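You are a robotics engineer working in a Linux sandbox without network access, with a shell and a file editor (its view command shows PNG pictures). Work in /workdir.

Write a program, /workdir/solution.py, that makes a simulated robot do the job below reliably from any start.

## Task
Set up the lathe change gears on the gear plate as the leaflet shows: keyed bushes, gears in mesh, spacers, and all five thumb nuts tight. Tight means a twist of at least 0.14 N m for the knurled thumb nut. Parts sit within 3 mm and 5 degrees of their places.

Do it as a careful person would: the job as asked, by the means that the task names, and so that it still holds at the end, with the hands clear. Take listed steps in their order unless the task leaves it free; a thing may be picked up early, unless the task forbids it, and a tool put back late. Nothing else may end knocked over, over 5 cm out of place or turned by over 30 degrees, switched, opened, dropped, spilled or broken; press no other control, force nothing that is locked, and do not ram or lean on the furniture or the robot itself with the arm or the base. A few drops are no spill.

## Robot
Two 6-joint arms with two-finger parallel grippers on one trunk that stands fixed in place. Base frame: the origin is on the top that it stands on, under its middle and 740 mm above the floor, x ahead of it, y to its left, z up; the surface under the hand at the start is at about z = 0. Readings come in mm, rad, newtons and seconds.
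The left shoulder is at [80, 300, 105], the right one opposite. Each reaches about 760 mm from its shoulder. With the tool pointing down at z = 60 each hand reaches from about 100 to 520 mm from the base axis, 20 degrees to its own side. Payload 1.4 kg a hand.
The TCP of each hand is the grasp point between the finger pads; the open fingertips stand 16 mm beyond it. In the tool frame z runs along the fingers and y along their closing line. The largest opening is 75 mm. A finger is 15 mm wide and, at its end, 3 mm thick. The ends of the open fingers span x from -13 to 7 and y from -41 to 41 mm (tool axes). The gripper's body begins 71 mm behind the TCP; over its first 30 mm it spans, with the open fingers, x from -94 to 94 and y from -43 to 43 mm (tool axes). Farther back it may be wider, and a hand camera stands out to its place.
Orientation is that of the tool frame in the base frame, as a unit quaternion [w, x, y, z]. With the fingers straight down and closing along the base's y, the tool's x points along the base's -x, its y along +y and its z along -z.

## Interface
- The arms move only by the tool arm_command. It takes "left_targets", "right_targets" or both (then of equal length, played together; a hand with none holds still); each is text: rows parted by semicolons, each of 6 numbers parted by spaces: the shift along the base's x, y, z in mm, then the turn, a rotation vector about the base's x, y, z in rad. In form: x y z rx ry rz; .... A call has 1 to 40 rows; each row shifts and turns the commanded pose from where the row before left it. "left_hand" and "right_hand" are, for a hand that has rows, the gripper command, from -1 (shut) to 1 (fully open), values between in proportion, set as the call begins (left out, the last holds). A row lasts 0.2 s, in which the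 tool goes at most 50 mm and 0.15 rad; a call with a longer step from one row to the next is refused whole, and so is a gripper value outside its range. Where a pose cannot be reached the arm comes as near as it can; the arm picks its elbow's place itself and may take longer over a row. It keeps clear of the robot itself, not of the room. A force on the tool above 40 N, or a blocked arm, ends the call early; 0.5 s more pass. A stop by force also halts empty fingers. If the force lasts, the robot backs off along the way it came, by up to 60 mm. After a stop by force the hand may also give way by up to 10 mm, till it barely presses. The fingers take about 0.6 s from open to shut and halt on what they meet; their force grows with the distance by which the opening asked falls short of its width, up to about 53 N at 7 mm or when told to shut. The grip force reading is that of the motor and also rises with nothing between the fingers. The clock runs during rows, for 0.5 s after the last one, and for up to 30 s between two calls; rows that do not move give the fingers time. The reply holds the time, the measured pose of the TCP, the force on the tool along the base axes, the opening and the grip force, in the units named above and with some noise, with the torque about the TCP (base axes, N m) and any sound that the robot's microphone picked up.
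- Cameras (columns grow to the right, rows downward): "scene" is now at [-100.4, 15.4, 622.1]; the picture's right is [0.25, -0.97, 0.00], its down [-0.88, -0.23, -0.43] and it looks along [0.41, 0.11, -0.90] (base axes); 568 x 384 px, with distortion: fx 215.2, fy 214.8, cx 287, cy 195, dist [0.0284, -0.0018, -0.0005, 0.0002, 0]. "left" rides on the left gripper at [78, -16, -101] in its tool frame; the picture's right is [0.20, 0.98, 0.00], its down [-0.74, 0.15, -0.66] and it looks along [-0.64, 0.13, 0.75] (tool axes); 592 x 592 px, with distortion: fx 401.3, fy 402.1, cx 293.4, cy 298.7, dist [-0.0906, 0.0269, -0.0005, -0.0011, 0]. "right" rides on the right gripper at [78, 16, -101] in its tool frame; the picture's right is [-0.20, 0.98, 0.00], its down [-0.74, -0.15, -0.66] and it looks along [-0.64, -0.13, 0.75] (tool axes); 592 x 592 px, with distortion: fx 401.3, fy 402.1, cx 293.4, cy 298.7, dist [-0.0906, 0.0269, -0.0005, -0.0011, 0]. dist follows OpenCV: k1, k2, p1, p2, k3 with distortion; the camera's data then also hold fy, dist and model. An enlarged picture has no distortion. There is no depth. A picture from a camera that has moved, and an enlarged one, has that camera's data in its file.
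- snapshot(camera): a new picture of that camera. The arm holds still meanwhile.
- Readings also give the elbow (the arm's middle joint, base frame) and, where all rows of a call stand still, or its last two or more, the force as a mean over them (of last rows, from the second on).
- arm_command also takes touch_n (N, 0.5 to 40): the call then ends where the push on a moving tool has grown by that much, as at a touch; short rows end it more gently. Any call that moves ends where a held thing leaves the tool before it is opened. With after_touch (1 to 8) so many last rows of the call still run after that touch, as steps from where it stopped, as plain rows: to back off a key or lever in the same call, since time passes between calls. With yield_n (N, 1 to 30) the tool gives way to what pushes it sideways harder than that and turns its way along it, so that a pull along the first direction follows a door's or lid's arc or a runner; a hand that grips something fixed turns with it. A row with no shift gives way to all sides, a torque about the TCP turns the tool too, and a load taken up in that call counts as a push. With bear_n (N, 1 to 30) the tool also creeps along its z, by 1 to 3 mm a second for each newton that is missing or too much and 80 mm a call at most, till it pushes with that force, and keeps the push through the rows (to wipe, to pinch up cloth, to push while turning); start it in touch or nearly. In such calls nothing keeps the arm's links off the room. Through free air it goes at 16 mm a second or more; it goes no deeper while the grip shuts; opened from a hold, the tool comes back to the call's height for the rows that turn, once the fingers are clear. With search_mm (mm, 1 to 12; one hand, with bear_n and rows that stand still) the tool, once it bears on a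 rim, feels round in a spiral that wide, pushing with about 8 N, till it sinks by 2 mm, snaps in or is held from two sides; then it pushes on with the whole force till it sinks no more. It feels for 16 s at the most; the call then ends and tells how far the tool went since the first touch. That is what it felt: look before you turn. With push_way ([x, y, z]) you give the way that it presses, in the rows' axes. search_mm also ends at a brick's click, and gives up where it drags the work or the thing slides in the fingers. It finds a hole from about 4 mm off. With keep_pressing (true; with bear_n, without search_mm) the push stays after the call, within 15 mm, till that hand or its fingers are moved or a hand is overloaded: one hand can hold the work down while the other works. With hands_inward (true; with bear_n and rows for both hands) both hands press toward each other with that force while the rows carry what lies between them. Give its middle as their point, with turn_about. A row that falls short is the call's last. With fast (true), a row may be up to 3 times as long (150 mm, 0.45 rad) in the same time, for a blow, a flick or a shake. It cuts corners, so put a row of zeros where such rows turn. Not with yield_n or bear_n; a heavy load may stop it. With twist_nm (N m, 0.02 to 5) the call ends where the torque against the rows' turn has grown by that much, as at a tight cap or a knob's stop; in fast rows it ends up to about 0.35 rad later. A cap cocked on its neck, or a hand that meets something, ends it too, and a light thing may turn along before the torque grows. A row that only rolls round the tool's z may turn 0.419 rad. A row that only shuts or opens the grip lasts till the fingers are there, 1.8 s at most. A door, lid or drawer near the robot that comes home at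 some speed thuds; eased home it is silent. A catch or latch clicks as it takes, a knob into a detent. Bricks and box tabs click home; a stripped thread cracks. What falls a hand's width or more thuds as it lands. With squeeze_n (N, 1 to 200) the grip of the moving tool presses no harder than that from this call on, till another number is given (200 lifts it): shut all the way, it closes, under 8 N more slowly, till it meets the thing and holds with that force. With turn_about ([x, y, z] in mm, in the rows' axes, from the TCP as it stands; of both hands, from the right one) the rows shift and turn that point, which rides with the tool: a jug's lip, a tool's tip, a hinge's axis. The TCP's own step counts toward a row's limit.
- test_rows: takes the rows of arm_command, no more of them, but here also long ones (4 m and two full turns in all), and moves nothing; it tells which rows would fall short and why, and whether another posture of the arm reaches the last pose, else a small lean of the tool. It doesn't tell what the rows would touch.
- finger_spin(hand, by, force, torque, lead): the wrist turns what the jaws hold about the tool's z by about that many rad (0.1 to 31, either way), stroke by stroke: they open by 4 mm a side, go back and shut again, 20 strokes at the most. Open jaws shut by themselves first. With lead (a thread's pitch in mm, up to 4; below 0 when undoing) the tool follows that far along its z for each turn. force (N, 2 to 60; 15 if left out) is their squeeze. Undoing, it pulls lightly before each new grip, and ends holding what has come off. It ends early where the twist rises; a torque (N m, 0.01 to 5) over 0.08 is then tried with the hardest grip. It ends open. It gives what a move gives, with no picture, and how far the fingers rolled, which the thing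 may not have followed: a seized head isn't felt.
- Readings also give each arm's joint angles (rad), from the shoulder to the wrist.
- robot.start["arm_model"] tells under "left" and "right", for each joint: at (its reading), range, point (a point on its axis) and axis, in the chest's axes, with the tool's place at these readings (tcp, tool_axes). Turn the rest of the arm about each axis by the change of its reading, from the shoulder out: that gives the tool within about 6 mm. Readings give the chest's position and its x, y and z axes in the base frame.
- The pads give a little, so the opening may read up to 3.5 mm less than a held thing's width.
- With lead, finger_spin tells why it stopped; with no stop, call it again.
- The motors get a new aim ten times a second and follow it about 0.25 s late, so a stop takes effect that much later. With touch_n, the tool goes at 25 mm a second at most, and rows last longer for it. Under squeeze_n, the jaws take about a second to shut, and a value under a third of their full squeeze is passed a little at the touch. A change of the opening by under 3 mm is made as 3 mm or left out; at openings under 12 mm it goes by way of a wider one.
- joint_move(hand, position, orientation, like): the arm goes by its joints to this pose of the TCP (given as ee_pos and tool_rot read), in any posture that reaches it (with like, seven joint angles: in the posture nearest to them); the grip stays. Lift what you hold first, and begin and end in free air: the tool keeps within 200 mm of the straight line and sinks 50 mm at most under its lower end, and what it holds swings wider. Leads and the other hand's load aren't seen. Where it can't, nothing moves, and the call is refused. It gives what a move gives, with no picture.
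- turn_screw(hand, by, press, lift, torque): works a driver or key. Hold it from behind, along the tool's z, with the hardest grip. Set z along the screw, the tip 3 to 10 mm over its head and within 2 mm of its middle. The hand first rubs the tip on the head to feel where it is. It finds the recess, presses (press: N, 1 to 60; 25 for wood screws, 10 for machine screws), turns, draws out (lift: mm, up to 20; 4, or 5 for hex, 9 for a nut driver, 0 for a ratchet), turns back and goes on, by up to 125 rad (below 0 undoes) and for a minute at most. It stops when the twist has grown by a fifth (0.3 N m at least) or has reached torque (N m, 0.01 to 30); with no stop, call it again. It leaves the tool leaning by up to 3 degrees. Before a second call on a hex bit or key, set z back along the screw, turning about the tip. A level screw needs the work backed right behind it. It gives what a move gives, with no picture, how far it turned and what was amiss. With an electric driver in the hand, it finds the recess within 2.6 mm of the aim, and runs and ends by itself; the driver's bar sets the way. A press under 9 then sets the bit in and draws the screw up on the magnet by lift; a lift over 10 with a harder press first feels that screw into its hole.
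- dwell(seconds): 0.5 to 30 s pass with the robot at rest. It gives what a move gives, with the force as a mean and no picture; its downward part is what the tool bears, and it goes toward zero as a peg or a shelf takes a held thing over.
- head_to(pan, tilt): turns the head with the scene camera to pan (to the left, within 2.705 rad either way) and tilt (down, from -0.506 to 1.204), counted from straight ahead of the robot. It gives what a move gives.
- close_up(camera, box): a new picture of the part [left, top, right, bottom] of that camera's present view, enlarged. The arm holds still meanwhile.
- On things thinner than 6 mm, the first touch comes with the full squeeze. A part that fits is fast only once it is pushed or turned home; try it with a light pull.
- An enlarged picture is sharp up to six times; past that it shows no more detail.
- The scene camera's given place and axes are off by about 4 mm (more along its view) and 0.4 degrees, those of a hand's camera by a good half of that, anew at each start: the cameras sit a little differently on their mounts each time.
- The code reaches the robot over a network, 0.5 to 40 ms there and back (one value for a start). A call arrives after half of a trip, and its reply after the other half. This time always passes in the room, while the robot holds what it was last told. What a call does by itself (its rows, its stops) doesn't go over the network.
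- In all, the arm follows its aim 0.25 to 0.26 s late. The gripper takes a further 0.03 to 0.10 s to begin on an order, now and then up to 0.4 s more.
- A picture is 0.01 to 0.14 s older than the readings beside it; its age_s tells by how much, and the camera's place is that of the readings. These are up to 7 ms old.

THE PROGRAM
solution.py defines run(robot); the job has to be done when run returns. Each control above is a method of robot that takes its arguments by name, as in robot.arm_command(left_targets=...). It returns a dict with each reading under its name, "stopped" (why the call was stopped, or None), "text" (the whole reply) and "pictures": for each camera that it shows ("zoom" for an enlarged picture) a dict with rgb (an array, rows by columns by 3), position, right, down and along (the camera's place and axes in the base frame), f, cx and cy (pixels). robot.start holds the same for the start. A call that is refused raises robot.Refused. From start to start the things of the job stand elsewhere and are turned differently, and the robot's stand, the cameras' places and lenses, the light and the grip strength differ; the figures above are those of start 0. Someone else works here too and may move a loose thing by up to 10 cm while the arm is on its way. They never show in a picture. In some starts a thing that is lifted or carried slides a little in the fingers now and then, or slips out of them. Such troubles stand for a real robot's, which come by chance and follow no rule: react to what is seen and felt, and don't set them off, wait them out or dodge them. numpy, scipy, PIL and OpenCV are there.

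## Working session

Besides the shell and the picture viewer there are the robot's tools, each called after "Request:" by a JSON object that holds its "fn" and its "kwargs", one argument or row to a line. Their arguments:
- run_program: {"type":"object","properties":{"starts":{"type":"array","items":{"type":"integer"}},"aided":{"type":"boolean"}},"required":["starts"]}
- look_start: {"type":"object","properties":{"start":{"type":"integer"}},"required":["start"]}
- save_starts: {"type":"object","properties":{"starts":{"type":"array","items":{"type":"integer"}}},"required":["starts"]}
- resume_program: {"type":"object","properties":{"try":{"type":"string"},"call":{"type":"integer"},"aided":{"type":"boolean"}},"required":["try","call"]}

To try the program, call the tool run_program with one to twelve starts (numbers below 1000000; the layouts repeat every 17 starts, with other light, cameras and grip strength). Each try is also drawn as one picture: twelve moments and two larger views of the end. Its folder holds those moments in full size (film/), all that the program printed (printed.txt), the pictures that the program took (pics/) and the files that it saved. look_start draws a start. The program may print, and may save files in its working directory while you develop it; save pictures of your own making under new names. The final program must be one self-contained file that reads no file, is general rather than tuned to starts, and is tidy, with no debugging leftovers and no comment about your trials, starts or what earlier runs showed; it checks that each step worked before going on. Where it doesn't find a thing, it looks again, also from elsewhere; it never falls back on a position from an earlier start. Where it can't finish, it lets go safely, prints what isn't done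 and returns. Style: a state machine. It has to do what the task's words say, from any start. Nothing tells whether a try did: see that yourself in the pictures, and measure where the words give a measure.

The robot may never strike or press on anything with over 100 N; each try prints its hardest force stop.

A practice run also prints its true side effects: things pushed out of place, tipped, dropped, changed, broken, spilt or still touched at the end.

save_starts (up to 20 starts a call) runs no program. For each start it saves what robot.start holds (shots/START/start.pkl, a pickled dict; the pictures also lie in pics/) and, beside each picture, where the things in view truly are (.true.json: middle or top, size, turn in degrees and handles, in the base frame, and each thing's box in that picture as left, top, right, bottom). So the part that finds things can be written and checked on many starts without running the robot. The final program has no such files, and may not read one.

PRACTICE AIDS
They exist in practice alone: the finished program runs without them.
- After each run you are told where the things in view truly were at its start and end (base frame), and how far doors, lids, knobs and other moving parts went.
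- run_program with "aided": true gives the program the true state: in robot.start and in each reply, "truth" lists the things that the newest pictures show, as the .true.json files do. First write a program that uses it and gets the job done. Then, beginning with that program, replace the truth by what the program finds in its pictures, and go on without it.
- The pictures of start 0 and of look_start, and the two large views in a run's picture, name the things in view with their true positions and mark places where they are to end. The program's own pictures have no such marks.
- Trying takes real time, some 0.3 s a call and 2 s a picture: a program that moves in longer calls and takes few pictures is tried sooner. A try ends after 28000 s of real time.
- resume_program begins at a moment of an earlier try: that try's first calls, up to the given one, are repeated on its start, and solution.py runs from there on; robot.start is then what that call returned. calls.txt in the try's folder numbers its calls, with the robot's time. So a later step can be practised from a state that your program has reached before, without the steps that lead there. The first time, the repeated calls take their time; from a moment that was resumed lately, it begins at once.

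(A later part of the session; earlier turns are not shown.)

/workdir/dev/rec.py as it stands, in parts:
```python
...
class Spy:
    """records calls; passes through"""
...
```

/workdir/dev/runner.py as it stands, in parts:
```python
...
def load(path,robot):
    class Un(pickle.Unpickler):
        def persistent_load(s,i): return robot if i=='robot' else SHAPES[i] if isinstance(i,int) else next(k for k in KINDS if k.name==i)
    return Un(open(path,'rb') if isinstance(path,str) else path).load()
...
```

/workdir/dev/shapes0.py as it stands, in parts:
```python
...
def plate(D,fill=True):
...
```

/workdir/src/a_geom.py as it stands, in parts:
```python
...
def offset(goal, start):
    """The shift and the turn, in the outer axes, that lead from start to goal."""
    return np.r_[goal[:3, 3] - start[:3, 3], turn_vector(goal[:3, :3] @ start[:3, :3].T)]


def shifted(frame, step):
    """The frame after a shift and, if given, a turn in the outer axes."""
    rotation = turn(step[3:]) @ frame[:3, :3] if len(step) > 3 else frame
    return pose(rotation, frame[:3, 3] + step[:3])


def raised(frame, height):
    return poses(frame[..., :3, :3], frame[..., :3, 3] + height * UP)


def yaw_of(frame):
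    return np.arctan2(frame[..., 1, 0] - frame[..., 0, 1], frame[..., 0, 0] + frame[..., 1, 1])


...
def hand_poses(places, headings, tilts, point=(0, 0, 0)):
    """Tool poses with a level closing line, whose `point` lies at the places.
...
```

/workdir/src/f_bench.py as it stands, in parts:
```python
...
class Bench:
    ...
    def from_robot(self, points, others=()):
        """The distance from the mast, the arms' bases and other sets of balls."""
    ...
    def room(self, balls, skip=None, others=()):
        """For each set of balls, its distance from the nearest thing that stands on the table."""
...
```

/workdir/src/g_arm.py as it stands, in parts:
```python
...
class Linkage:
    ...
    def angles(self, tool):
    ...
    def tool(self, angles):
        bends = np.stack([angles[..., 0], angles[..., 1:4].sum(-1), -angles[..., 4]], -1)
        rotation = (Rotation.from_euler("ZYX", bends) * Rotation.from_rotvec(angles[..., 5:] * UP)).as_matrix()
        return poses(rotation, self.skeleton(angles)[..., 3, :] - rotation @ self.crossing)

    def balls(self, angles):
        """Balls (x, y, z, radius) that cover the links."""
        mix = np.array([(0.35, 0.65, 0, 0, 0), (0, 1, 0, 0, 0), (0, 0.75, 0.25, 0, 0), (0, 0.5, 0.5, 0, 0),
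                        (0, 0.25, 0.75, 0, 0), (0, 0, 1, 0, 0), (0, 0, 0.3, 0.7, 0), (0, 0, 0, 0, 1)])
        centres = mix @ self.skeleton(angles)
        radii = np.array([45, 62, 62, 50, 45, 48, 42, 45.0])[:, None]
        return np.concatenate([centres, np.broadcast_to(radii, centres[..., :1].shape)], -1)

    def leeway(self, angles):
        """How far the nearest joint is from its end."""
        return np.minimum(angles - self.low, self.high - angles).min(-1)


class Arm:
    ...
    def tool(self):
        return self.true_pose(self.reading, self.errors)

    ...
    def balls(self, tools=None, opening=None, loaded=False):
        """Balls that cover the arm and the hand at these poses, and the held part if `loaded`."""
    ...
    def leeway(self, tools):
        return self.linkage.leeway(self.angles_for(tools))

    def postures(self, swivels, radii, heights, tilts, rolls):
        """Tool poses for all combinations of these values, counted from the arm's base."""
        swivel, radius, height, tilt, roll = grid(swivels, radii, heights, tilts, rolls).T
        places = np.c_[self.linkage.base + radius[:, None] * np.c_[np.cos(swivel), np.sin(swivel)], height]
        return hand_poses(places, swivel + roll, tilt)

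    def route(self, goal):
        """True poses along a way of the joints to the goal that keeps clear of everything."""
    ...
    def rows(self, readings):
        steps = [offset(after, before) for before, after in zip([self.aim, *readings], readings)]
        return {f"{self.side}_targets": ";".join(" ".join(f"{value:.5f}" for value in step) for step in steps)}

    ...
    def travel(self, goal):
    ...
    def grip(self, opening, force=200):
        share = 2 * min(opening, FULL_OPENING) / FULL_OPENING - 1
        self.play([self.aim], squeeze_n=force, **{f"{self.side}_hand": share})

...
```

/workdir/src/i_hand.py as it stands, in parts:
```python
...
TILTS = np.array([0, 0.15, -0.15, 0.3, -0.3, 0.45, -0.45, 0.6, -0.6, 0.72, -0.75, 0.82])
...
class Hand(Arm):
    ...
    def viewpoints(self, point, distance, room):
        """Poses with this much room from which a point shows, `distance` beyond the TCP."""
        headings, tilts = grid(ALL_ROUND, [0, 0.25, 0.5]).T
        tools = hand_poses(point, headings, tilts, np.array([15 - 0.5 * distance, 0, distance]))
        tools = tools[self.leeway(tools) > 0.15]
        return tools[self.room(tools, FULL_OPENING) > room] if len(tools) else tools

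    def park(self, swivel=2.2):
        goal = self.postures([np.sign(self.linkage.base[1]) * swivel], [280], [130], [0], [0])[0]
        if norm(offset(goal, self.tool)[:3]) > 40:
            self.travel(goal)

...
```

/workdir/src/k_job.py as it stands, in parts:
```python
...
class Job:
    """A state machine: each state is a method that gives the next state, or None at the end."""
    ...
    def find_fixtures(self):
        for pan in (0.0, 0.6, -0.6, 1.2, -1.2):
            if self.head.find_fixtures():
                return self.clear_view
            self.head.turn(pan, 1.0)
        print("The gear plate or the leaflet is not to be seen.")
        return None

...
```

```bash
cd /workdir && ls runs | tail -8; for r in runs/018_*; do echo $r; done; r=$(ls -d runs/018_*18* | head -1); echo $r; grep -n "stroke\|tighten\|nut at" $r/log.txt | cut -c1-200 | head -70
```

```text
016_start0
017_start0
017_start3
018_start18
018_start20
018_start24
018_start26
018_start33
runs/018_start18
runs/018_start20
runs/018_start24
runs/018_start26
runs/018_start33
runs/018_start18
730:[786 1285s]  stroke None 3.58 h 55.5 tq 0.140 21.2 [-0.13 -1.02  0.23 -0.14  0.2   0.  ]
734:[792 1295s]  nut at [-0.96  0.12 56.37]
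735:[795 1305s]  stroke None 3.58 h 55.7 tq 0.120 22.8 [ 0.3  -0.25 -1.19 -0.04  0.66  0.  ]
739:[801 1315s]  nut at [-0.78  0.   55.7 ]
740:[804 1325s]  stroke None 3.58 h 55.0 tq 0.080 21.2 [ 0.41  0.05 -1.12  0.12  0.63  0.  ]
743:[809 1332s]  nut at [-0.77  0.02 55.04]
744:[812 1342s]  stroke None 3.58 h 54.3 tq 0.120 22.8 [ 0.31 -0.25 -0.16 -0.04  0.66  0.  ]
747:[817 1349s]  nut at [-1.1  -0.04 53.95]
748:[820 1359s]  stroke None 3.59 h 53.2 tq 0.090 21.2 [ 0.09 -0.52  0.01 -0.11  0.35  0.  ]
752:[826 1369s]  nut at [-0.8  -0.   53.52]
753:[829 1378s]  stroke None 3.59 h 52.8 tq 0.070 22.8 [ 0.6   0.44  0.36 -0.15  0.6   0.  ]
758:[836 1391s]  nut at [-0.14 -0.1  53.09]
759:[839 1400s]  stroke None 3.59 h 52.4 tq 0.110 21.2 [ 0.5   0.25  0.09 -0.24  0.54  0.  ]
762:[844 1407s]  nut at [-0.89  0.05 52.1 ]
763:[847 1416s]  stroke None 3.59 h 51.4 tq 0.100 22.8 [ 0.6  -0.13  0.37 -0.08  0.5   0.  ]
767:[853 1427s]  nut at [-0.72 -0.23 51.26]
768:[856 1436s]  stroke None 3.58 h 50.5 tq 0.100 21.2 [ 0.31 -0.15  0.63 -0.21  0.7   0.  ]
772:[862 1446s]  nut at [-0.85 -0.06 50.57]
773:[865 1455s]  stroke None 3.59 h 49.9 tq 0.060 22.8 [ 0.5  -0.42  0.1  -0.17  0.44  0.  ]
777:[871 1465s]  nut at [-0.84 -0.09 49.76]
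779:[874 1473s]  stroke stopped in row 17 (left hand): the torque grew by the amount asked; the commanded pose is now the measured one 2.20 h 49.3 tq -0.090 21.2 [-0.1   0.51  0.17 -0.36  0.56 -0.  ]
780:[875 1474s]   tighten -0.05 tq 0.340 0.1 21.2
781:[876 1475s]   tighten -0.14 tq 0.320 0.1 21.2
782:[877 1476s]   tighten -0.21 tq 0.710 0.1 21.2
807:[904 1526s]  stroke None 3.58 h 55.5 tq 0.110 21.2 [-1.08 -2.   -0.13 -0.24  0.93  0.  ]
810:[909 1534s]  nut at [-0.65 -0.04 56.36]
811:[912 1543s]  stroke None 3.58 h 55.6 tq 0.110 22.8 [ 0.41 -0.11 -0.35  0.34  0.6   0.  ]
814:[917 1551s]  nut at [-0.67  0.08 55.63]
815:[920 1560s]  stroke None 3.58 h 54.9 tq 0.030 21.2 [ 0.93  0.27 -0.    0.32  0.85  0.  ]
818:[925 1568s]  nut at [-0.49 -0.19 55.16]
819:[928 1577s]  stroke None 3.58 h 54.4 tq 0.120 22.8 [ 0.42 -0.11 -0.23  0.22  0.79  0.  ]
822:[933 1585s]  nut at [-0.86 -0.08 54.13]
823:[936 1595s]  stroke None 3.59 h 53.4 tq 0.100 21.2 [0.41 0.1  0.58 0.23 0.54 0.  ]
826:[941 1602s]  nut at [-1.38  0.09 53.46]
827:[944 1612s]  stroke None 3.58 h 52.7 tq 0.070 22.8 [ 0.72  0.88 -0.34  0.27  0.69  0.  ]
830:[949 1620s]  nut at [-1.28 -0.16 52.91]
831:[952 1628s]  stroke None 3.58 h 52.2 tq 0.070 21.2 [ 0.73  0.2  -0.69  0.38  0.75  0.  ]
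834:[957 1636s]  nut at [-1.05  0.16 52.08]
835:[960 1646s]  stroke None 3.57 h 51.4 tq 0.090 22.8 [1.03 0.79 0.05 0.38 0.75 0.  ]
838:[965 1654s]  nut at [-0.9  -0.17 51.4 ]
839:[968 1663s]  stroke None 3.59 h 50.7 tq 0.070 21.2 [0.31 0.02 0.21 0.03 0.43 0.  ]
843:[974 1673s]  nut at [-1.12  0.1  50.84]
844:[977 1683s]  stroke None 3.58 h 50.1 tq 0.100 22.8 [ 0.72  0.11 -0.11  0.02  0.68  0.  ]
847:[982 1691s]  nut at [-0.25 -0.43 49.92]
849:[985 1698s]  stroke stopped in row 18 (left hand): the torque grew by the amount asked; the commanded pose is now the measured one 2.30 h 49.5 tq -0.160 21.2 [-0.61  0.78 -0.06 -0.29  0.71 -0.  ]
850:[986 1699s]   tighten -0.04 tq 0.340 0.095 21.2
851:[987 1700s]   tighten -0.10 tq 0.680 0.095 21.2
```

```bash
cd /workdir && for s in 20 24 26 33; do echo "== $s"; grep -n -B4 -A2 "SETBACK" runs/018_start$s/log.txt | grep -v "settle\|picture" | sed 's/  */ /g' | cut -c1-170 | head -34; done
```

```text
== 20
207-[240 352s] see keyed bush sh 0.94 lk 0.74 key 2.47 299 [-0.04 1.38 0.76 -0.07 -0.15 0.22]
208:[242 357s] SETBACK the fingers don't get down round the keyed bush
209-[242 357s] == recover keyed bush on stud 5 t405 c32 m182
210-[244 364s] == survey keyed bush on stud 5 t411 c32 m182
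--
267-[306 465s] see keyed bush sh 0.98 lk 0.83 key 2.73 281 [ 0.15 -0.18 -0.56 -0.24 -0.07 -0.41]
268-[306 465s] key -0.40874929631537427 -0.40874929631537427
269-[306 465s] == choose gear 24 on stud 3 t518 c35 m182
270-[306 465s] choice left 5.4 False [ 47.33 153.9 0. ] [-1.5 -0.27 2.25 1.16 0. -0.55] tilt 0.00
271:[307 471s] SETBACK the left arm finds no free way
272-[307 471s] == recover gear 24 on stud 3 t527 c40 m182
273-[309 478s] == survey gear 24 on stud 3 t530 c40 m182
--
277-[313 484s] see keyed bush sh 0.97 lk 0.82 key 3.10 281 [ 0.16 -0.21 -0.57 -0.24 -0.09 -0.03]
278-[313 484s] key -0.028796523126841188 -0.028796523126841188
279-[313 484s] == choose gear 24 on stud 3 t536 c41 m182
280-[313 484s] choice left 5.4 False [ 47.33 153.9 0. ] [-1.5 -0.27 2.25 1.16 0. -0.55] tilt 0.00
281:[314 490s] SETBACK the left arm finds no free way
282-[314 490s] == recover gear 24 on stud 3 t544 c46 m182
283-[316 497s] == survey gear 24 on stud 3 t547 c46 m182
--
287-[320 503s] see keyed bush sh 0.98 lk 0.83 key 3.07 281 [ 0.18 -0.2 -0.54 -0.28 -0.05 -0.03]
288-[320 503s] key -0.025978117940436047 -0.025978117940436047
289-[320 503s] == choose gear 24 on stud 3 t552 c46 m182
290-[320 503s] choice left 5.4 False [ 47.33 153.9 0. ] [-1.5 -0.27 2.25 1.16 0. -0.55] tilt 0.00
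291:[321 508s] SETBACK the left arm finds no free way
292-[321 508s] == recover gear 24 on stud 3 t560 c51 m182
== 24
179-[188 298s] == take keyed bush on stud 5 t362 c24 m165
182-[191 304s] see keyed bush sh 0.93 lk 0.78 key 2.62 299 [-0.42 0.81 0.61 -0.12 -0.41 0.42]
183:[193 309s] SETBACK the fingers don't get down round the keyed bush
184-[193 309s] == recover keyed bush on stud 5 t369 c24 m165
185-[195 316s] == survey keyed bush on stud 5 t373 c24 m165
--
190-[198 319s] see keyed bush sh 0.93 lk 0.79 key 2.75 304 [ 0.63 -0.03 0.2 -0.3 -0.36 -2.02]
191-[199 319s] == take keyed bush on stud 5 t376 c24 m165
193-[201 322s] see keyed bush sh 0.89 lk 0.80 key 2.96 301 [-0.84 -1.22 -0.34 -0.3 -0.2 -0.39]
194:[203 327s] SETBACK the fingers don't get down round the keyed bush
195-[203 327s] == recover keyed bush on stud 5 t382 c24 m165
196-[205 334s] == survey keyed bush on stud 5 t385 c24 m165
--
248-[263 429s] see keyed bush sh 0.96 lk 0.83 key 3.15 282 [ 0.42 -0.23 -0.71 -0.23 -0.18 1.38]
249-[263 429s] key 1.3810870295951005 1.3810870295951005
250-[263 429s] == choose gear 24 on stud 3 t491 c28 m165
251-[263 429s] choice left 4.4 True [203.16 318.62 0. ] [ 0.04 -0.44 2.34 1.17 -0.13 1. ] tilt 0.15
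252:[264 434s] SETBACK the left arm finds no free way
253-[264 434s] == recover gear 24 on stud 3 t501 c34 m165
254-[266 443s] == survey gear 24 on stud 3 t507 c34 m165
--
258-[270 449s] see keyed bush sh 0.95 lk 0.84 key 3.23 281 [ 0.43 -0.21 -0.69 -0.23 -0.15 -0. ]
259-[270 449s] key -0.0010288346630862202 -0.0010288346630862202
260-[270 449s] == choose gear 24 on stud 3 t513 c35 m165
261-[270 449s] choice left 4.4 True [203.16 318.62 0. ] [ 0.04 -0.44 2.34 1.17 -0.13 1. ] tilt 0.15
262:[271 454s] SETBACK the left arm finds no free way
263-[271 454s] == recover gear 24 on stud 3 t523 c41 m165
264-[273 463s] == survey gear 24 on stud 3 t528 c41 m165
--
268-[277 469s] see keyed bush sh 0.96 lk 0.82 key 3.15 280 [ 0.39 -0.22 -0.67 -0.26 -0.15 0.07]
269-[277 469s] key 0.07343265173242534 0.07343265173242534
270-[277 469s] == choose gear 24 on stud 3 t534 c42 m165
271-[277 469s] choice left 4.4 True [203.16 318.62 0. ] [ 0.04 -0.44 2.34 1.17 -0.13 1. ] tilt 0.15
272:[278 474s] SETBACK the left arm finds no free way
== 26
158-[162 255s] see keyed bush sh 0.91 lk 0.86 key 0.44 287 [0.95 0.73 0.5 0.22 0.22 0.91]
159-[163 255s] ! test_rows ["left hand would fall short: row 1, 2, 3 (row 1: the arm would meet the robot's body; short by 8.0 mm and 0.0 rad; no clear posture reaches th
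160-[163 255s] == choose keyed bush on stud 4 t331 c23 m167
161-[163 255s] choice right 5.8 False [ 52.3 -161.64 1.54] [ 1.46 -0.32 2.25 1.21 -0. 0.56] tilt 0.00
162:[164 264s] SETBACK the right arm finds no free way
163-[164 264s] == recover keyed bush on stud 4 t342 c28 m167
164-[166 271s] == survey keyed bush on stud 4 t347 c28 m167
165-[166 271s] == begin_step keyed bush on stud 4 t347 c28 m167
166-[166 271s] == choose keyed bush on stud 4 t347 c28 m167
167-[166 271s] choice right 5.6 False [ 52.3 -161.64 1.54] [ 1.46 -0.32 2.25 1.21 -0. 0.56] tilt 0.00
168:[166 271s] SETBACK the right arm finds no free way
169-[166 271s] == recover keyed bush on stud 4 t352 c33 m167
170-[168 279s] == survey keyed bush on stud 4 t356 c33 m167
171-[168 279s] == begin_step keyed bush on stud 4 t356 c33 m167
172-[168 279s] == choose keyed bush on stud 4 t356 c33 m167
173-[168 279s] choice right 5.6 False [ 52.3 -161.64 1.54] [ 1.46 -0.32 2.25 1.21 -0. 0.56] tilt 0.00
174:[168 279s] SETBACK the right arm finds no free way
175-[168 279s] == recover keyed bush on stud 4 t362 c39 m167
== 33
177-[197 285s] PLACED keyed bush on stud 4 [ 0.09 0.32 0.25 -0.26 0.37 -0.43]
178-[197 285s] == begin_step keyed bush on stud 5 t369 c26 m165
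179-[197 285s] == choose keyed bush on stud 5 t369 c26 m165
180-[197 285s] choice right 9.8 False [142.2 245.62 0. ] [ 1.28 1. 0.57 1.27 0.66 -1.1 ] tilt 0.72
181:[198 290s] SETBACK the right arm finds no free way
182-[198 290s] == recover keyed bush on stud 5 t378 c32 m165
183-[200 299s] == survey keyed bush on stud 5 t383 c32 m165
184-[200 299s] == begin_step keyed bush on stud 5 t383 c32 m165
185-[200 299s] == choose keyed bush on stud 5 t383 c32 m165
186-[200 299s] choice right 9.6 False [142.2 245.62 0. ] [ 1.28 1. 0.57 1.27 0.66 -1.1 ] tilt 0.72
187:[200 299s] SETBACK the right arm finds no free way
188-[200 299s] == recover keyed bush on stud 5 t388 c38 m165
189-[202 307s] == survey keyed bush on stud 5 t392 c38 m165
190-[202 307s] == begin_step keyed bush on stud 5 t392 c38 m165
191-[202 307s] == choose keyed bush on stud 5 t392 c38 m165
192-[202 307s] choice right 9.6 False [142.2 245.62 0. ] [ 1.28 1. 0.57 1.27 0.66 -1.1 ] tilt 0.72
193:[202 307s] SETBACK the right arm finds no free way
194-[202 307s] == recover keyed bush on stud 5 t398 c44 m165
```

```bash
cd /workdir && cat dev/p1.py | head -40; cat dev/rec.py; cat dev/st.py; cat dev/util.py
```

```text
from util import *
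import a_geom
os.chdir('/workdir')
import runner
from k_job import *
class S:
    def P(s,*a): print(*a)
runner.spy=S()
class Fake:
    def __init__(s,f): s.f=f
    def close_up(s,**k): return {'pictures':{'zoom':pic(s.f)}}
r='/workdir/runs/016_start0/';fk=Fake(None)
job=runner.load(r+'st/215_put_on.pkl',fk);h=job.hand
G=[(BUSH.shape,I)];ims=[]
nom=inverse(job.grasp);H=h.hold
print('nominal',deg(step_of(pose(FINGERS_DOWN)@nom)),'held',deg(offset(pose(FINGERS_DOWN)@H,pose(FINGERS_DOWN)@nom)))
for n in ('242','249','255'):
    fk.f=r+f'pics/{n}_zoom.png';v=h.look(np.zeros(3),5)
    F0=inverse(h.mount)@H
    f=locate(v,BUSH,F0,3,.05,(),1.5)
    g=fit_pose([v],G,F0,[9,9,9,.05,.05,.1],[1,.7,.5,.3])
    for q in (f,g): print(n,'%.2f'%q.share,deg(offset(pose(FINGERS_DOWN)@h.mount@q.pose,pose(FINGERS_DOWN)@nom)),deg(np.sqrt(np.diag(np.linalg.inv(q.weight+1e-3*np.eye(6))))))
    ims+=[draw(v,G,f.pose)[100:950,250:950],draw(v,G,g.pose,col=(0,255,0))[100:950,250:950]]
sheet(ims[:1]+ims[2:4],3)
import pickle,time,numpy as np
np.set_printoptions(precision=2,suppress=True,linewidth=200)
class Spy:
    """records calls; passes through"""
    def __init__(s,robot):
        s._r=robot;s.start=robot.start;s.Refused=robot.Refused;s.n=0;s.pics=0;s.f=open('log.txt','w');s.calls=open('replies.txt','w');s.clock=0
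    def P(s,*a): print('[%d %.0fs]'%(s.n,s.clock),*a,file=s.f,flush=True)
    def __getattr__(s,name):
        def f(**k):
            s.n+=1;s.pics+=name in('snapshot','close_up');r=getattr(s._r,name)(**k);s.clock=r.get('clock',s.clock)
            print('==',s.n,name,{a:(b if len(str(b))<60 else str(b)[:40]+'..%d'%(str(b).count(';')+1)) for a,b in k.items()},'\n'+r['text'],file=s.calls,flush=True)
            extra=[l for l in r['text'].split('\n') if not l.startswith(('clock','left_','right_','chest','head pan','left joints allow','right joints allow','taken','every row is in')) and 'times; it has' not in l]
            if extra or r['stopped']: s.P('   !',name,extra,r['stopped'])
            return r
        return f
import sys,re,numpy as np,collections
np.set_printoptions(precision=2,suppress=True,linewidth=200)
def vec(l): return np.array(re.findall(r'\[([^\]]*)\]',l)[1].split(),float)
L=[l for r in sys.argv[1:] for l in open(f'/workdir/runs/{r}/log.txt')]
for tag in ('  settle',' align','at grasp'):
    A=np.array([vec(l) for l in L if tag in l]);print(tag,len(A),'rms',np.sqrt((A**2).mean(0)),'med',np.median(abs(A),0))
T=collections.Counter();R=collections.Counter();prev=None
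for l in L:
    m=re.match(r'\[\d+ (\d+)s\] == (\w+).* t(\d+) c',l)
    if m:
        if prev and int(m[1])>=prev[1]: T[prev[0]]+=int(m[1])-prev[1];R[prev[0]]+=int(m[3])-prev[2]
        prev=(m[2],int(m[1]),int(m[3]))
print({k:(T[k],R[k]) for k in T})
S=collections.defaultdict(list);st=''
for l in L:
    m=re.search(r'== (\w+)',l)
    if m: st=m[1]
    m=re.search(r'see (.*) sh (\S+) lk (\S+) key (\S+)',l)
    if m: S[(re.sub(r' \d+','',m[1]),st)].append([float(x) for x in m.groups()[1:]])
for k in sorted(S): A=np.array(S[k]);print(k,len(A),A.min(0),np.median(A,0))
import sys,json,pickle,glob,os,time
sys.path[:0]=['/workdir/src','/workdir/dev']
from c_vision import *
np.set_printoptions(precision=2,suppress=True,linewidth=200)
I=np.eye(4)
def deg(x): return np.r_[x[:3],x[3:]/DEG]
def pic(f):
    p=json.load(open(f[:-4]+'.json'));p['rgb']=cv2.imread(f)[:,:,::-1];return p
def vw(f): return View(pic(f))
def start(i): return pickle.load(open(f'/workdir/shots/{i}/start.pkl','rb'))
def canvas(view,k=2): return cv2.resize((255*(view.rgb[:,:,::-1]/255.)**.7).astype('u1'),None,fx=k,fy=k,interpolation=cv2.INTER_CUBIC)
def dots(im,u,k=2,col=(0,0,255),r=14):
    for a in u: cv2.circle(im,tuple(np.round(((a+.5)*k-.5)*16).astype(int)),r,col,-1,cv2.LINE_AA,4)
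    return im
def draw(view,group,frame,blockers=(),k=2,col=(0,0,255),im=None):
    if im is None: im=canvas(view,k)
    P,W,M=visible_edges(group,frame,blockers);u=view.project(apply(frame,P))
    return dots(im,u[view.shows(u)],k,col)
def sheet(ims,cols,f='/workdir/tmp/m.png'):
    h=max(i.shape[0] for i in ims);w=max(i.shape[1] for i in ims)
    W=np.zeros((h*((len(ims)+cols-1)//cols),w*cols,3),'u1')
    for j,i in enumerate(ims): W[j//cols*h:j//cols*h+i.shape[0],j%cols*w:j%cols*w+i.shape[1]]=i
    cv2.imwrite(f,W)
```

```bash
cd /workdir && cat > dev/off.py <<'E'
from util import *
os.chdir('/workdir')
import runner
from k_job import *
class S:
    def P(s,*a): print(*a)
runner.spy=S()
def ld(p,robot=None): return runner.load('/workdir/runs/'+p,robot)
E
cat > dev/r1.py <<'E'
from off import *
for p in ('018_start20/st/313_choose.pkl','018_start24/st/270_choose.pkl','018_start26/st/166_choose.pkl','018_start33/st/200_choose.pkl'):
    job=ld(p);print(p,'plate',job.bench.plate[:2,3],'leaflet',job.bench.leaflet[:2,3],yaw_of(job.bench.leaflet))
    for h in job.hands:
        goal=h.postures([np.sign(h.linkage.base[1])*2.2],[280],[130],[0],[0])[0]
        oth=[a.balls()+(0,0,0,15) for a in job.hands if a is not h]
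        print(h.side,h.tool[:3,3],h.linkage.angles(h.tool),h.calibrated,'room now',h.room(h.tool[None],others=oth),'park',h.room(goal[None],others=oth),h.opening)
E
cd dev && python3 r1.py; cd ..; grep -A3 "^== 307 \|^== 314 " runs/018_start20/replies.txt | cut -c1-250; ls runs/018_start20/st | sort -n | tail -12
```

```text
018_start20/st/313_choose.pkl plate [ 305.65 -176.18] leaflet [501.05 -10.18] -0.7780939309849478
left [-104.8  525.3  127.9] [ 2.2   0.2   1.36  1.59  0.   -0.  ] False room now [78.55] park [78.47] 75.0
right [ 291.56 -150.61   89.66] [ 0.56  0.03  1.68  1.45 -0.23  1.6 ] True room now [35.37] park [78.48] 75.0
018_start24/st/270_choose.pkl plate [ 236.77 -103.94] leaflet [466.   -61.59] -0.7571441695798728
left [-105.4  525.7  129.4] [ 2.2   0.2   1.35  1.59 -0.    0.01] False room now [78.42] park [78.41] 75.1
right [213.21 -91.2   90.42] [ 0.93 -0.06  1.76  1.38 -0.23  1.3 ] True room now [14.9] park [78.39] 75.1
018_start26/st/166_choose.pkl plate [317.7  188.33] leaflet [442.43 -26.29] -2.3342817903429554
left [-104.42  529.48  128.65] [ 2.2   0.21  1.34  1.6  -0.   -0.01] True room now [77.87] park [78.39] 30.2
right [-104.  -526.4  128.9] [-2.2   0.2   1.35  1.59 -0.    0.  ] False room now [78.35] park [78.35] 75.0
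018_start33/st/200_choose.pkl plate [317.68 189.03] leaflet [401.78   2.1 ] -2.3791181086639286
left [-104.    523.52  133.67] [ 2.21  0.18  1.36  1.6  -0.01  0.01] True room now [78.94] park [78.27] 75.0
right [-104.5 -524.6  129.3] [-2.2   0.2   1.35  1.6   0.   -0.  ] False room now [78.38] park [78.3] 75.0
== 307 arm_command {'right_targets': '24.84063 -32.06701 3.56105 0.03060 0.019..23'} 
clock: 471.0
left_ee_pos: [-104.8, 525.7, 129.4]
left_tool_rot: [0.0, 0.891, -0.453, -0.001]
--
== 314 arm_command {'right_targets': '24.82289 -32.05238 3.55988 0.03063 0.019..23'} 
clock: 489.8
left_ee_pos: [-105.0, 525.4, 128.2]
left_tool_rot: [0.001, 0.892, -0.452, -0.001]
306_choose.pkl
307_recover.pkl
309_begin_step.pkl
309_read_key.pkl
309_survey.pkl
313_choose.pkl
314_recover.pkl
316_begin_step.pkl
316_read_key.pkl
316_survey.pkl
320_choose.pkl
321_recover.pkl
```

```bash
cd /workdir && cat > dev/r1.py <<'E'
from off import *
for p in ('018_start20/st/313_choose.pkl','018_start24/st/270_choose.pkl','018_start26/st/166_choose.pkl','018_start33/st/200_choose.pkl'):
    job=ld(p);print(p)
    h=[h for h in job.hands if not h.calibrated][0]
    tools = h.viewpoints(raised(h.bench.plate, PLATE_TOP)[:3, 3], 125, 40)
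    g=tools[np.argmin(abs(h.linkage.angles(tools)[:, 5]) + 3 * tools[:, 2, 2])]
    print(len(tools),g[:3,3],h.linkage.angles(g),h.room(g[None]))
    s=np.sign(h.linkage.base[1])
    for sw in np.arange(-1.2,.7,.3)*s:
        out=[]
        for R,H,T in (([190,250,320,400,500],[115,160,220],[0,.4]),([150,190,250],[115,160,220,300,400],[0,.4,.8,1.2])):
            P=h.postures([sw],R,H,T,[0,1.5,-1.5]);P=P[h.leeway(P)>.03]
            r=h.room(P);k=r.argmax();out+=['%.0f r%.0f z%.0f'%(r[k],norm(P[k,:2,3]-h.linkage.base),P[k,2,3]),h.linkage.angles(P[k])[1:]]
        print('  %.1f'%sw,*out)
E
cd dev && python3 r1.py
```

```text
018_start20/st/313_choose.pkl
8 [243.79 -95.57 108.62] [-1.16  0.35  1.27  1.03  0.12 -0.21] [40.29]
  -1.2 82 r320 z160 [-0.01  1.47  1.29  0.   -0.  ] 82 r250 z115 [ 0.04  1.68  1.7  -0.76  1.96]
  -0.9 82 r320 z160 [-0.01  1.47  1.29  0.   -0.  ] 82 r250 z115 [ 0.04  1.68  1.7   0.76 -1.96]
  -0.6 82 r320 z220 [ 0.04  1.17  1.53  0.   -0.  ] 82 r250 z160 [-0.05  1.5   1.7  -0.    1.33]
  -0.3 80 r190 z160 [-0.14  1.57  1.7   0.   -0.  ] 80 r190 z160 [-0.14  1.57  1.7   0.   -0.  ]
  0.0 82 r250 z160 [-0.05  1.5   1.7   0.   -1.33] 82 r250 z160 [-0.05  1.5   1.7   0.   -1.33]
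  0.3 82 r320 z160 [-0.01  1.47  1.29  0.   -0.  ] 82 r250 z115 [ 0.04  1.68  1.7  -0.76  1.96]
  0.6 82 r320 z160 [-0.01  1.47  1.29  0.   -0.  ] 82 r250 z115 [ 0.04  1.68  1.7  -0.76  1.96]
018_start24/st/270_choose.pkl
24 [207.32 -32.85 132.25] [-1.15  0.29  1.21  1.39 -0.01  0.02] [74.6]
  -1.2 82 r320 z160 [-0.01  1.47  1.29  0.   -0.  ] 82 r250 z160 [-0.05  1.5   1.7   0.   -1.33]
  -0.9 82 r320 z160 [-0.01  1.47  1.29  0.   -0.  ] 82 r250 z115 [ 0.04  1.68  1.7   0.76 -1.96]
  -0.6 75 r190 z160 [-0.27  1.68  1.73  0.   -1.28] 75 r190 z160 [-0.27  1.68  1.73  0.   -1.28]
  -0.3 75 r190 z160 [-0.27  1.68  1.73  0.   -1.28] 75 r190 z160 [-0.27  1.68  1.73  0.   -1.28]
  0.0 75 r190 z160 [-0.27  1.68  1.73  0.   -1.28] 82 r250 z115 [ 0.04  1.68  1.7  -0.76  1.96]
  0.3 82 r320 z160 [-0.01  1.47  1.29  0.   -0.  ] 82 r250 z115 [ 0.04  1.68  1.7  -0.76  1.96]
  0.6 82 r320 z160 [-0.01  1.47  1.29  0.   -0.  ] 82 r250 z115 [ 0.04  1.68  1.7  -0.76  1.96]
018_start26/st/166_choose.pkl
7 [245.85 116.48 109.44] [ 1.19  0.44  1.14  1.1  -0.19  0.36] [46.86]
  1.2 82 r320 z160 [-0.01  1.47  1.29  0.   -0.  ] 82 r250 z115 [ 0.04  1.67  1.71  0.76 -1.96]
  0.9 82 r320 z160 [-0.01  1.47  1.29  0.   -0.  ] 82 r250 z115 [ 0.04  1.67  1.71 -0.76  1.96]
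  0.6 80 r250 z160 [-0.05  1.5   1.7   0.   -1.33] 80 r250 z160 [-0.05  1.5   1.7   0.   -1.33]
  0.3 66 r190 z220 [-0.42  1.53  1.63  0.   -0.  ] 66 r190 z220 [-0.42  1.53  1.63  0.   -0.  ]
  -0.0 66 r190 z220 [-0.42  1.53  1.63  0.   -0.  ] 66 r190 z220 [-0.42  1.53  1.63  0.   -0.  ]
  -0.3 75 r190 z160 [-0.27  1.68  1.73 -0.    1.28] 82 r250 z115 [ 0.04  1.67  1.71  0.76 -1.96]
  -0.6 82 r320 z160 [-0.01  1.47  1.29  0.   -0.  ] 82 r250 z115 [ 0.04  1.67  1.71  0.76 -1.96]
018_start33/st/200_choose.pkl
8 [255.82 108.42 109.51] [ 1.14  0.41  1.18  1.06 -0.11  0.2 ] [40.05]
  1.2 82 r320 z160 [-0.01  1.47  1.29  0.   -0.  ] 81 r250 z160 [-0.05  1.5   1.7   0.   -1.33]
  0.9 82 r320 z160 [-0.01  1.47  1.29  0.   -0.  ] 81 r250 z160 [-0.07  1.5   1.72 -0.4   1.6 ]
  0.6 62 r190 z220 [-0.42  1.53  1.63  0.   -0.  ] 66 r250 z300 [-0.43  1.35  1.43  0.   -0.  ]
  0.3 42 r190 z220 [-0.42  1.53  1.63  0.   -0.  ] 57 r250 z400 [-0.54  1.22  1.27  0.   -0.  ]
  -0.0 50 r190 z160 [-0.27  1.68  1.73 -0.    1.28] 57 r250 z400 [-0.54  1.22  1.27  0.   -0.  ]
  -0.3 82 r320 z115 [-0.02  1.65  1.11  0.   -0.  ] 82 r250 z115 [ 0.04  1.67  1.71  0.76 -1.96]
  -0.6 82 r320 z160 [-0.01  1.47  1.29  0.   -0.  ] 82 r250 z115 [ 0.04  1.67  1.71  0.76 -1.96]
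```

```bash
cd /workdir && cat > dev/r1.py <<'E'
from off import *
for p in ('018_start20/st/314_recover.pkl','018_start24/st/271_recover.pkl','018_start26/st/166_choose.pkl','018_start33/st/200_choose.pkl'):
    job=ld(p);print(p)
    h=[h for h in job.hands if not h.calibrated][0]
    tools = h.viewpoints(raised(h.bench.plate, PLATE_TOP)[:3, 3], 125, 40)
    g=tools[np.argmin(abs(h.linkage.angles(tools)[:, 5]) + 3 * tools[:, 2, 2])]
    oth=[a.balls()+(0,0,0,15) for a in job.hands if a is not h]
    A=np.linspace(h.linkage.angles(h.tool),h.linkage.angles(g),20)
    print(A[[0,-1]],h.room(h.linkage.tool(A),loaded=True,others=oth))
    print(h.errors, h.aim[:3,3])
    t=time.time()
    try: print(len(h.route(g)))
    except Setback as e: print(e)
    print(time.time()-t)
E
cd dev && python3 r1.py
```

```text
018_start20/st/314_recover.pkl
[[ 2.2   0.2   1.36  1.59  0.   -0.  ]
 [-1.16  0.35  1.27  1.03  0.12 -0.21]] [ 78.55  78.28  77.99  77.7   77.4   77.09  76.76  76.43  76.08  75.73  75.36  74.98  44.95 -16.93 -34.37 -27.04  16.72  72.76  50.38  40.29]
[0. 0. 0. 0. 0. 0. 0. 0. 0. 0. 0. 0. 0. 0. 0. 0. 0. 0.] [-104.8  525.7  129.4]
the left arm finds no free way
5.962121963500977
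018_start24/st/271_recover.pkl
[[ 2.2   0.2   1.35  1.59 -0.    0.01]
 [-1.15  0.29  1.21  1.39 -0.01  0.02]] [ 78.42  78.26  78.09  77.91  77.74  77.55  77.37  77.18  76.98  76.79  76.59  76.38  76.17  24.12 -34.16 -26.96 -14.63  38.38  74.83  74.6 ]
[0. 0. 0. 0. 0. 0. 0. 0. 0. 0. 0. 0. 0. 0. 0. 0. 0. 0.] [-105.4  525.7  129.9]
the left arm finds no free way
5.86290979385376
018_start26/st/166_choose.pkl
[[-2.2   0.2   1.35  1.59 -0.    0.  ]
 [ 1.19  0.44  1.14  1.1  -0.19  0.36]] [ 78.35  77.91  77.44  76.94  76.42  75.87  75.29  74.69  74.08  73.49  72.91  55.08   8.07 -26.76 -46.13 -25.9    8.86  69.15  46.49  46.86]
[0. 0. 0. 0. 0. 0. 0. 0. 0. 0. 0. 0. 0. 0. 0. 0. 0. 0.] [-104.3 -526.1  129.7]
the right arm finds no free way
6.60434103012085
018_start33/st/200_choose.pkl
[[-2.2   0.2   1.35  1.6   0.   -0.  ]
 [ 1.14  0.41  1.18  1.06 -0.11  0.2 ]] [ 78.38  77.98  77.57  77.14  76.68  76.2   75.7   75.18  74.64  74.1   73.56  73.04  41.55   1.28 -24.28 -42.88 -28.31  19.49  54.66  40.05]
[0. 0. 0. 0. 0. 0. 0. 0. 0. 0. 0. 0. 0. 0. 0. 0. 0. 0.] [-104.8 -525.   129.7]
the right arm finds no free way
6.441339731216431
```

```bash
cd /workdir && grep "choice" runs/018_start20/log.txt | sed 's/  */ /g' | sed -n 6,14p;  grep "choice" runs/018_start24/log.txt | sed 's/  */ /g' | sed -n 5,12p; grep -A14 "^== 24[12] " runs/018_start20/replies.txt | grep "==\|right_ee\|right_wrist" | cut -c1-150;  grep -A14 "^== 19[23] \|^== 20[23] " runs/018_start24/replies.txt | grep "==\|right_ee\|right_wrist" | cut -c1-150; grep -h "at grasp" runs/018_start2[04]/log.txt; sed -n 200,207p runs/018_start20/log.txt | cut -c1-140
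```

```text
[155 216s] choice right 4.6 True [ 527.98 -110.31 0. ] [ 0.37 0.89 0.69 1.31 0.17 -0.57] tilt 0.30
[158 219s] choice right 4.7 True [ 525.43 -106.77 -0.23] [ 0.47 0.95 0.6 1.59 0. -1.93] tilt 0.00
[193 284s] choice right 4.9 True [ 541.1 -339.83 -0.14] [-0.08 0.96 0.56 1.47 0.01 -0.06] tilt 0.15
[196 288s] choice right 5.0 True [ 541.77 -340.61 0.28] [-0.08 0.96 0.55 1.48 0.03 -0.17] tilt 0.15
[199 290s] choice right 5.0 True [ 542.08 -339.75 0.35] [-0.07 0.96 0.55 1.48 0.04 -0.29] tilt 0.15
[202 292s] choice right 5.0 True [ 542.36 -339.05 0.39] [-0.07 0.96 0.55 1.48 0.04 -0.3 ] tilt 0.15
[232 338s] choice right 7.8 False [ 674.28 -384.07 0. ] [-0.17 0.98 0.67 0.79 0.17 -0.19] tilt 0.72
[244 364s] choice right 8.4 False [ 673.16 -382.24 0.74] [-0.22 1.15 0.32 1.09 0.44 -0.57] tilt 0.72
[266 404s] choice right 2.5 True [ 340. -400. 0.] [-0.26 0.29 1.66 1.19 0. -0.65] tilt 0.00
[151 238s] choice right 2.6 True [ 145.75 -389.57 0.63] [-0.53 -0.45 2.33 1.26 0. -0.91] tilt 0.00
[184 293s] choice right 7.2 False [ 613.67 -430.16 0. ] [-0.25 0.83 0.89 0.83 0.09 -0.13] tilt 0.60
[195 316s] choice right 7.4 False [ 611.18 -428.24 0.54] [-0.18 0.84 0.86 0.88 -0.22 0.34] tilt 0.60
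[205 334s] choice right 7.6 False [ 610.97 -429.49 0.4 ] [-0.31 0.93 0.69 1.05 0.38 -0.63] tilt 0.60
[226 373s] choice right 2.6 True [ 300. -480. 0.] [-0.61 0.33 1.6 1.21 0. -0.22] tilt 0.00
[263 429s] choice left 4.4 True [203.16 318.62 0. ] [ 0.04 -0.44 2.34 1.17 -0.13 1. ] tilt 0.15
[270 449s] choice left 4.4 True [203.16 318.62 0. ] [ 0.04 -0.44 2.34 1.17 -0.13 1. ] tilt 0.15
[277 469s] choice left 4.4 True [203.16 318.62 0. ] [ 0.04 -0.44 2.34 1.17 -0.13 1. ] tilt 0.15
== 241 arm_command {'right_targets': '1.10100 -2.52655 -8.80323 0.00358 0.0116..6'} 
right_ee_pos: [656.9, -387.0, 61.6]
right_wrist_force: [-2.5, 0.0, -1.0]
== 242 arm_command {'right_targets': '1.51975 -3.06708 -8.79046 0.00291 0.0107..12'} 
right_ee_pos: [665.5, -385.7, 39.9]
right_wrist_force: [-2.5, 1.1, -0.5]
== 192 arm_command {'right_targets': '0.82231 -2.62144 -7.16058 0.00737 0.0100..6'} 
right_ee_pos: [596.6, -426.4, 43.9]
right_wrist_force: [-2.3, -0.7, 0.3]
== 193 arm_command {'right_targets': '1.10110 -2.84296 -8.12293 0.00717 0.0104..12'} 
right_ee_pos: [605.3, -426.2, 23.9]
right_wrist_force: [-10.0, 2.1, -2.0]
== 202 arm_command {'right_targets': '-0.33323 -3.58217 -8.32583 0.00860 0.015..6'} 
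right_ee_pos: [595.9, -419.8, 40.2]
right_wrist_force: [-8.7, 1.0, -2.3]
== 203 arm_command {'right_targets': '0.54214 -3.23617 -8.50691 0.00795 0.0149..12'} 
right_ee_pos: [603.2, -424.9, 23.6]
right_wrist_force: [-7.8, 1.3, -1.7]
[81 89s] at grasp [ 0.65 -0.49  0.89 -0.01  0.12 -0.19]
[128 168s] at grasp [-0.23  0.08  0.34 -0.04 -0.05 -0.05]
[170 243s] at grasp [-0.59  0.24 -2.31  0.1   0.19  0.16]
[210 302s] at grasp [ 0.86  0.75  0.31  0.13 -0.18 -0.12]
[256 386s] at grasp [ 0.32  0.24  0.25  0.05 -0.25 -0.17]
[275 418s] at grasp [-0.1   0.09 -0.28 -0.01  0.05  0.05]
[52 69s] at grasp [-0.4   0.18 -0.52 -0.07  0.3   0.09]
[89 139s] at grasp [ 0.51 -0.46 -0.41  0.13  0.12  0.04]
[123 196s] at grasp [ 0.81  0.49  0.53  0.04 -0.17  0.02]
[161 256s] at grasp [-0.03  0.01  0.39  0.01 -0.14  0.25]
[216 353s] at grasp [ 0.36 -0.21 -0.24 -0.1  -0.01  0.05]
[236 389s] at grasp [ 0.3   0.73 -0.22 -0.06 -0.02 -0.03]
[232 338s]  choice right 7.8 False [ 674.28 -384.07    0.  ] [-0.17  0.98  0.67  0.79  0.17 -0.19] tilt 0.72
[232 338s] == approach keyed bush on stud 5 t390 c31 m182
[235 343s]   see keyed bush sh 0.92 lk 0.78 key 2.86 307 [-1.61  0.57 -0.33  0.06  0.02  0.36]
[236 343s] == take keyed bush on stud 5 t394 c31 m182
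[237 347s]    settle [ 1.64  1.21  0.71  0.17 -0.09 -0.02]
[238 349s]    settle [-1.76 -0.39 -5.49  0.11  0.52  0.09]
[239 352s]    settle [ 0.34  0.21  2.11 -0.08 -0.1  -0.  ]
[240 352s]   see keyed bush sh 0.94 lk 0.74 key 2.47 299 [-0.04  1.38  0.76 -0.07 -0.15  0.22]
```

```bash
cd /workdir && cat > solution.py <<'E'
import sys; sys.path[:0]=['/workdir/dev']
import runner,pickle
from runner import *
def run(robot):
    runner.spy=spy=Spy(robot)
    job=Job(spy);job.find_fixtures();job.clear_view
    L,R=job.hands
    R.park()
    rng=np.random.default_rng(0);out=[]
    def probe(h,centre,rr,ang,n):
        k=0
        while k<n:
            a=rng.uniform(*ang);r=rng.uniform(*rr)
            p=np.r_[centre+r*np.array([np.cos(a),np.sin(a)]),rng.choice([20,20,65])]
            T=hand_poses(p[None],np.array([rng.uniform(-4,4)]),np.array([rng.choice(TILTS)]))[0]
            if h.leeway(T)<.08: continue
            B=h.balls(T[None],40)
            if (job.bench.from_robot(B[...,:3])-B[...,3]).min()<-5: continue
            h.aim=h.reading
            t=robot.test_rows(**h.rows([T]))['text'];k+=1
            out.append((h.side,tuple(centre),T,h.reading,t))
    L.travel(L.postures([-.8],[260],[100],[0],[0])[0]);L.grip(40)
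    probe(L,np.array([60,300]),(80,170),(-1.8,.6),220)
    L.travel(L.postures([-1.1],[330],[100],[0],[0])[0])
    probe(L,np.array([0,0]),(55,130),(-.8,1.8),150)
    L.travel(L.postures([-1.25],[430],[100],[0],[0])[0])
    probe(L,np.array([60,-300]),(80,170),(0,2),100)
    pickle.dump(out,open('out.pkl','wb'))
E
```

```text
(no output)
```

Request:
{"fn": "run_program", "kwargs": {
  "starts": [2]
}}

```text
start 2: the program crashed; ended at 31 s after 376 calls; force stops 0; side effects: none; picture: runs/019_start2/film.png
truly, at the start (base frame, mm): keyed bush middle [490.0, -434.0, 14.0], turned -59.0 degrees; change gear middle [140.0, 168.0, 6.0], turned -45.0 degrees; gear spacer middle [809.0, -327.0, 6.0], turned -53.0 degrees; keyed bush middle [521.0, -241.0, 14.0], turned -98.0 degrees; change gear middle [104.0, -27.0, 6.0], turned -13.0 degrees; gear spacer middle [723.0, -389.0, 6.0], turned -175.0 degrees; change gear middle [205.0, -208.0, 6.0], turned 7.0 degrees; change gear middle [146.0, -123.0, 6.0], turned -47.0 degrees; keyed bush middle [295.0, -248.0, 14.0], turned 142.0 degrees; change gear middle [10.0, 158.0, 6.0], turned 131.0 degrees; change gear middle [224.0, 45.0, 6.0], turned 40.0 degrees; keyed bush middle [649.0, -516.0, 14.0], turned 67.0 degrees; change gear middle [308.0, 198.0, 6.0], turned -141.0 degrees; gear spacer middle [634.0, -231.0, 6.0], turned 110.0 degrees; knurled thumb nut middle [383.0, -16.0, 8.0], turned -165.0 degrees; knurled thumb nut middle [622.0, -376.0, 8.0], turned 17.0 degrees
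truly, at the end (base frame, mm): keyed bush middle [490.0, -434.0, 14.0], turned -59.0 degrees; change gear middle [140.0, 168.0, 6.0], turned -45.0 degrees; gear spacer middle [809.0, -327.0, 6.0], turned -53.0 degrees; keyed bush middle [521.0, -241.0, 14.0], turned -98.0 degrees; change gear middle [104.0, -27.0, 6.0], turned -13.0 degrees; gear spacer middle [723.0, -389.0, 6.0], turned -175.0 degrees; keyed bush middle [372.0, -505.0, 14.0], turned -91.0 degrees; change gear middle [205.0, -208.0, 6.0], turned 7.0 degrees; change gear middle [146.0, -123.0, 6.0], turned -47.0 degrees; keyed bush middle [295.0, -248.0, 14.0], turned 142.0 degrees; change gear middle [10.0, 158.0, 6.0], turned 131.0 degrees; change gear middle [224.0, 45.0, 6.0], turned 40.0 degrees; keyed bush middle [649.0, -516.0, 14.0], turned 67.0 degrees; knurled thumb nut middle [383.0, -16.0, 8.0], turned -165.0 degrees; knurled thumb nut middle [622.0, -376.0, 8.0], turned 17.0 degrees; knurled thumb nut middle [443.0, -44.0, 8.0], turned 174.0 degrees
Traceback (most recent call last):
  File "solution.py", line 26, in run
    L.travel(L.postures([-1.25],[430],[100],[0],[0])[0])
    ~~~~~~~~^^^^^^^^^^^^^^^^^^^^^^^^^^^^^^^^^^^^^^^^^^^^
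  File "/workdir/runs/019_start2/src/g_arm.py", line 268, in travel
    self.follow(chosen + [readings[-1]] * 3)
    ~~~~~~~~~~~^^^^^^^^^^^^^^^^^^^^^^^^^^^^^
  File "/workdir/runs/019_start2/src/g_arm.py", line 252, in follow
    raise Setback(f"the {self.side} arm did not get through: {stop}")
g_arm.Setback: the left arm did not get through: out of reach
```

```bash
cd /workdir && tail -22 runs/019_start2/replies.txt | grep -v "right_\|chest" | cut -c1-420; cat > solution.py <<'E'
import sys; sys.path[:0]=['/workdir/dev']
import runner,pickle
from runner import *
def run(robot):
    runner.spy=spy=Spy(robot)
    job=Job(spy);job.find_fixtures();job.clear_view
    L,R=job.hands
    R.park()
    rng=np.random.default_rng(0);out=[]
    def probe(h,tag,centre,rr,ang,n,zs=(20,20,65)):
        k=0
        while k<n:
            a=rng.uniform(*ang);r=rng.uniform(*rr)
            p=np.r_[centre+r*np.array([np.cos(a),np.sin(a)]),rng.choice(zs)]
            T=hand_poses(p[None],np.array([rng.uniform(-4,4)]),np.array([rng.choice(TILTS)]))[0]
            if h.leeway(T)<.08: continue
            B=h.balls(T[None],40)
            if (job.bench.from_robot(B[...,:3])-B[...,3]).min()<-5: continue
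            aim=h.aim;h.aim=h.reading
            t=robot.test_rows(**h.rows([T]))['text'];k+=1;h.aim=aim
            out.append((tag,shifted(aim,offset(T,h.reading)),h.reading,t))
        pickle.dump(out,open('out.pkl','wb'))
    L.travel(L.postures([-.8],[260],[100],[0],[0])[0]);L.grip(40)
    probe(L,'own',np.array([60,300]),(80,170),(-1.8,.6),220)
    L.travel(L.postures([-1.1],[330],[100],[0],[0])[0])
    probe(L,'mast',np.array([0,0]),(55,150),(-.8,1.8),200)
    probe(L,'arm',np.array([60,300]),(330,560),(-1.55,-1.1),150,(20,60,110,160))
    probe(L,'other',np.array([60,-300]),(80,220),(0,2),100)
E
```

```text
clock: 31.3
left_ee_pos: [210.0, -75.8, 108.1]
left_tool_rot: [0.005, 0.563, 0.826, -0.003]
left_wrist_force: [-3.0, 7.9, -2.8]
left_moment: [-0.08, -0.04, 0.04]
left_grip_width: 40.0
left_grasp_force: 0.0
left_joint angles: [1.19, 0.74, 0.0, 0.876, 1.513, 1.571, -0.005]
left_elbow: [133.0, 116.0, 300.0]
left hand out of reach, approached as far as the arm can: row 3 (row 3: joint 4 at its end (1 is at the shoulder); short by 36.0 mm and 0.052 rad)
left joints allow a turn about the tool's z of: [2.094, -2.094]
head pan, tilt: [-0.031, 1.127]
```

Request:
{"fn": "run_program", "kwargs": {
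  "starts": [2],
  "aided": true
}}

```text
start 2: the program ran to its end; ended at 42 s after 675 calls; force stops 0; side effects: none; picture: runs/020_start2/film.png
truly, at the start (base frame, mm): keyed bush middle [490.0, -434.0, 14.0], turned -59.0 degrees; change gear middle [140.0, 168.0, 6.0], turned -45.0 degrees; gear spacer middle [809.0, -327.0, 6.0], turned -53.0 degrees; keyed bush middle [521.0, -241.0, 14.0], turned -98.0 degrees; change gear middle [104.0, -27.0, 6.0], turned -13.0 degrees; gear spacer middle [723.0, -389.0, 6.0], turned -175.0 degrees; change gear middle [205.0, -208.0, 6.0], turned 7.0 degrees; change gear middle [146.0, -123.0, 6.0], turned -47.0 degrees; keyed bush middle [295.0, -248.0, 14.0], turned 142.0 degrees; change gear middle [10.0, 158.0, 6.0], turned 131.0 degrees; change gear middle [224.0, 45.0, 6.0], turned 40.0 degrees; keyed bush middle [649.0, -516.0, 14.0], turned 67.0 degrees; change gear middle [308.0, 198.0, 6.0], turned -141.0 degrees; gear spacer middle [634.0, -231.0, 6.0], turned 110.0 degrees; knurled thumb nut middle [383.0, -16.0, 8.0], turned -165.0 degrees; knurled thumb nut middle [622.0, -376.0, 8.0], turned 17.0 degrees
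truly, at the end (base frame, mm): keyed bush middle [490.0, -434.0, 14.0], turned -59.0 degrees; change gear middle [140.0, 168.0, 6.0], turned -45.0 degrees; gear spacer middle [809.0, -327.0, 6.0], turned -53.0 degrees; keyed bush middle [521.0, -241.0, 14.0], turned -98.0 degrees; change gear middle [104.0, -27.0, 6.0], turned -13.0 degrees; gear spacer middle [723.0, -389.0, 6.0], turned -175.0 degrees; keyed bush middle [372.0, -505.0, 14.0], turned -91.0 degrees; change gear middle [205.0, -208.0, 6.0], turned 7.0 degrees; change gear middle [146.0, -123.0, 6.0], turned -47.0 degrees; keyed bush middle [295.0, -248.0, 14.0], turned 142.0 degrees; change gear middle [10.0, 158.0, 6.0], turned 131.0 degrees; change gear middle [224.0, 45.0, 6.0], turned 40.0 degrees; keyed bush middle [649.0, -516.0, 14.0], turned 67.0 degrees; change gear middle [308.0, 198.0, 6.0], turned -141.0 degrees; gear spacer middle [634.0, -231.0, 6.0], turned 110.0 degrees; knurled thumb nut middle [383.0, -16.0, 8.0], turned -165.0 degrees
```

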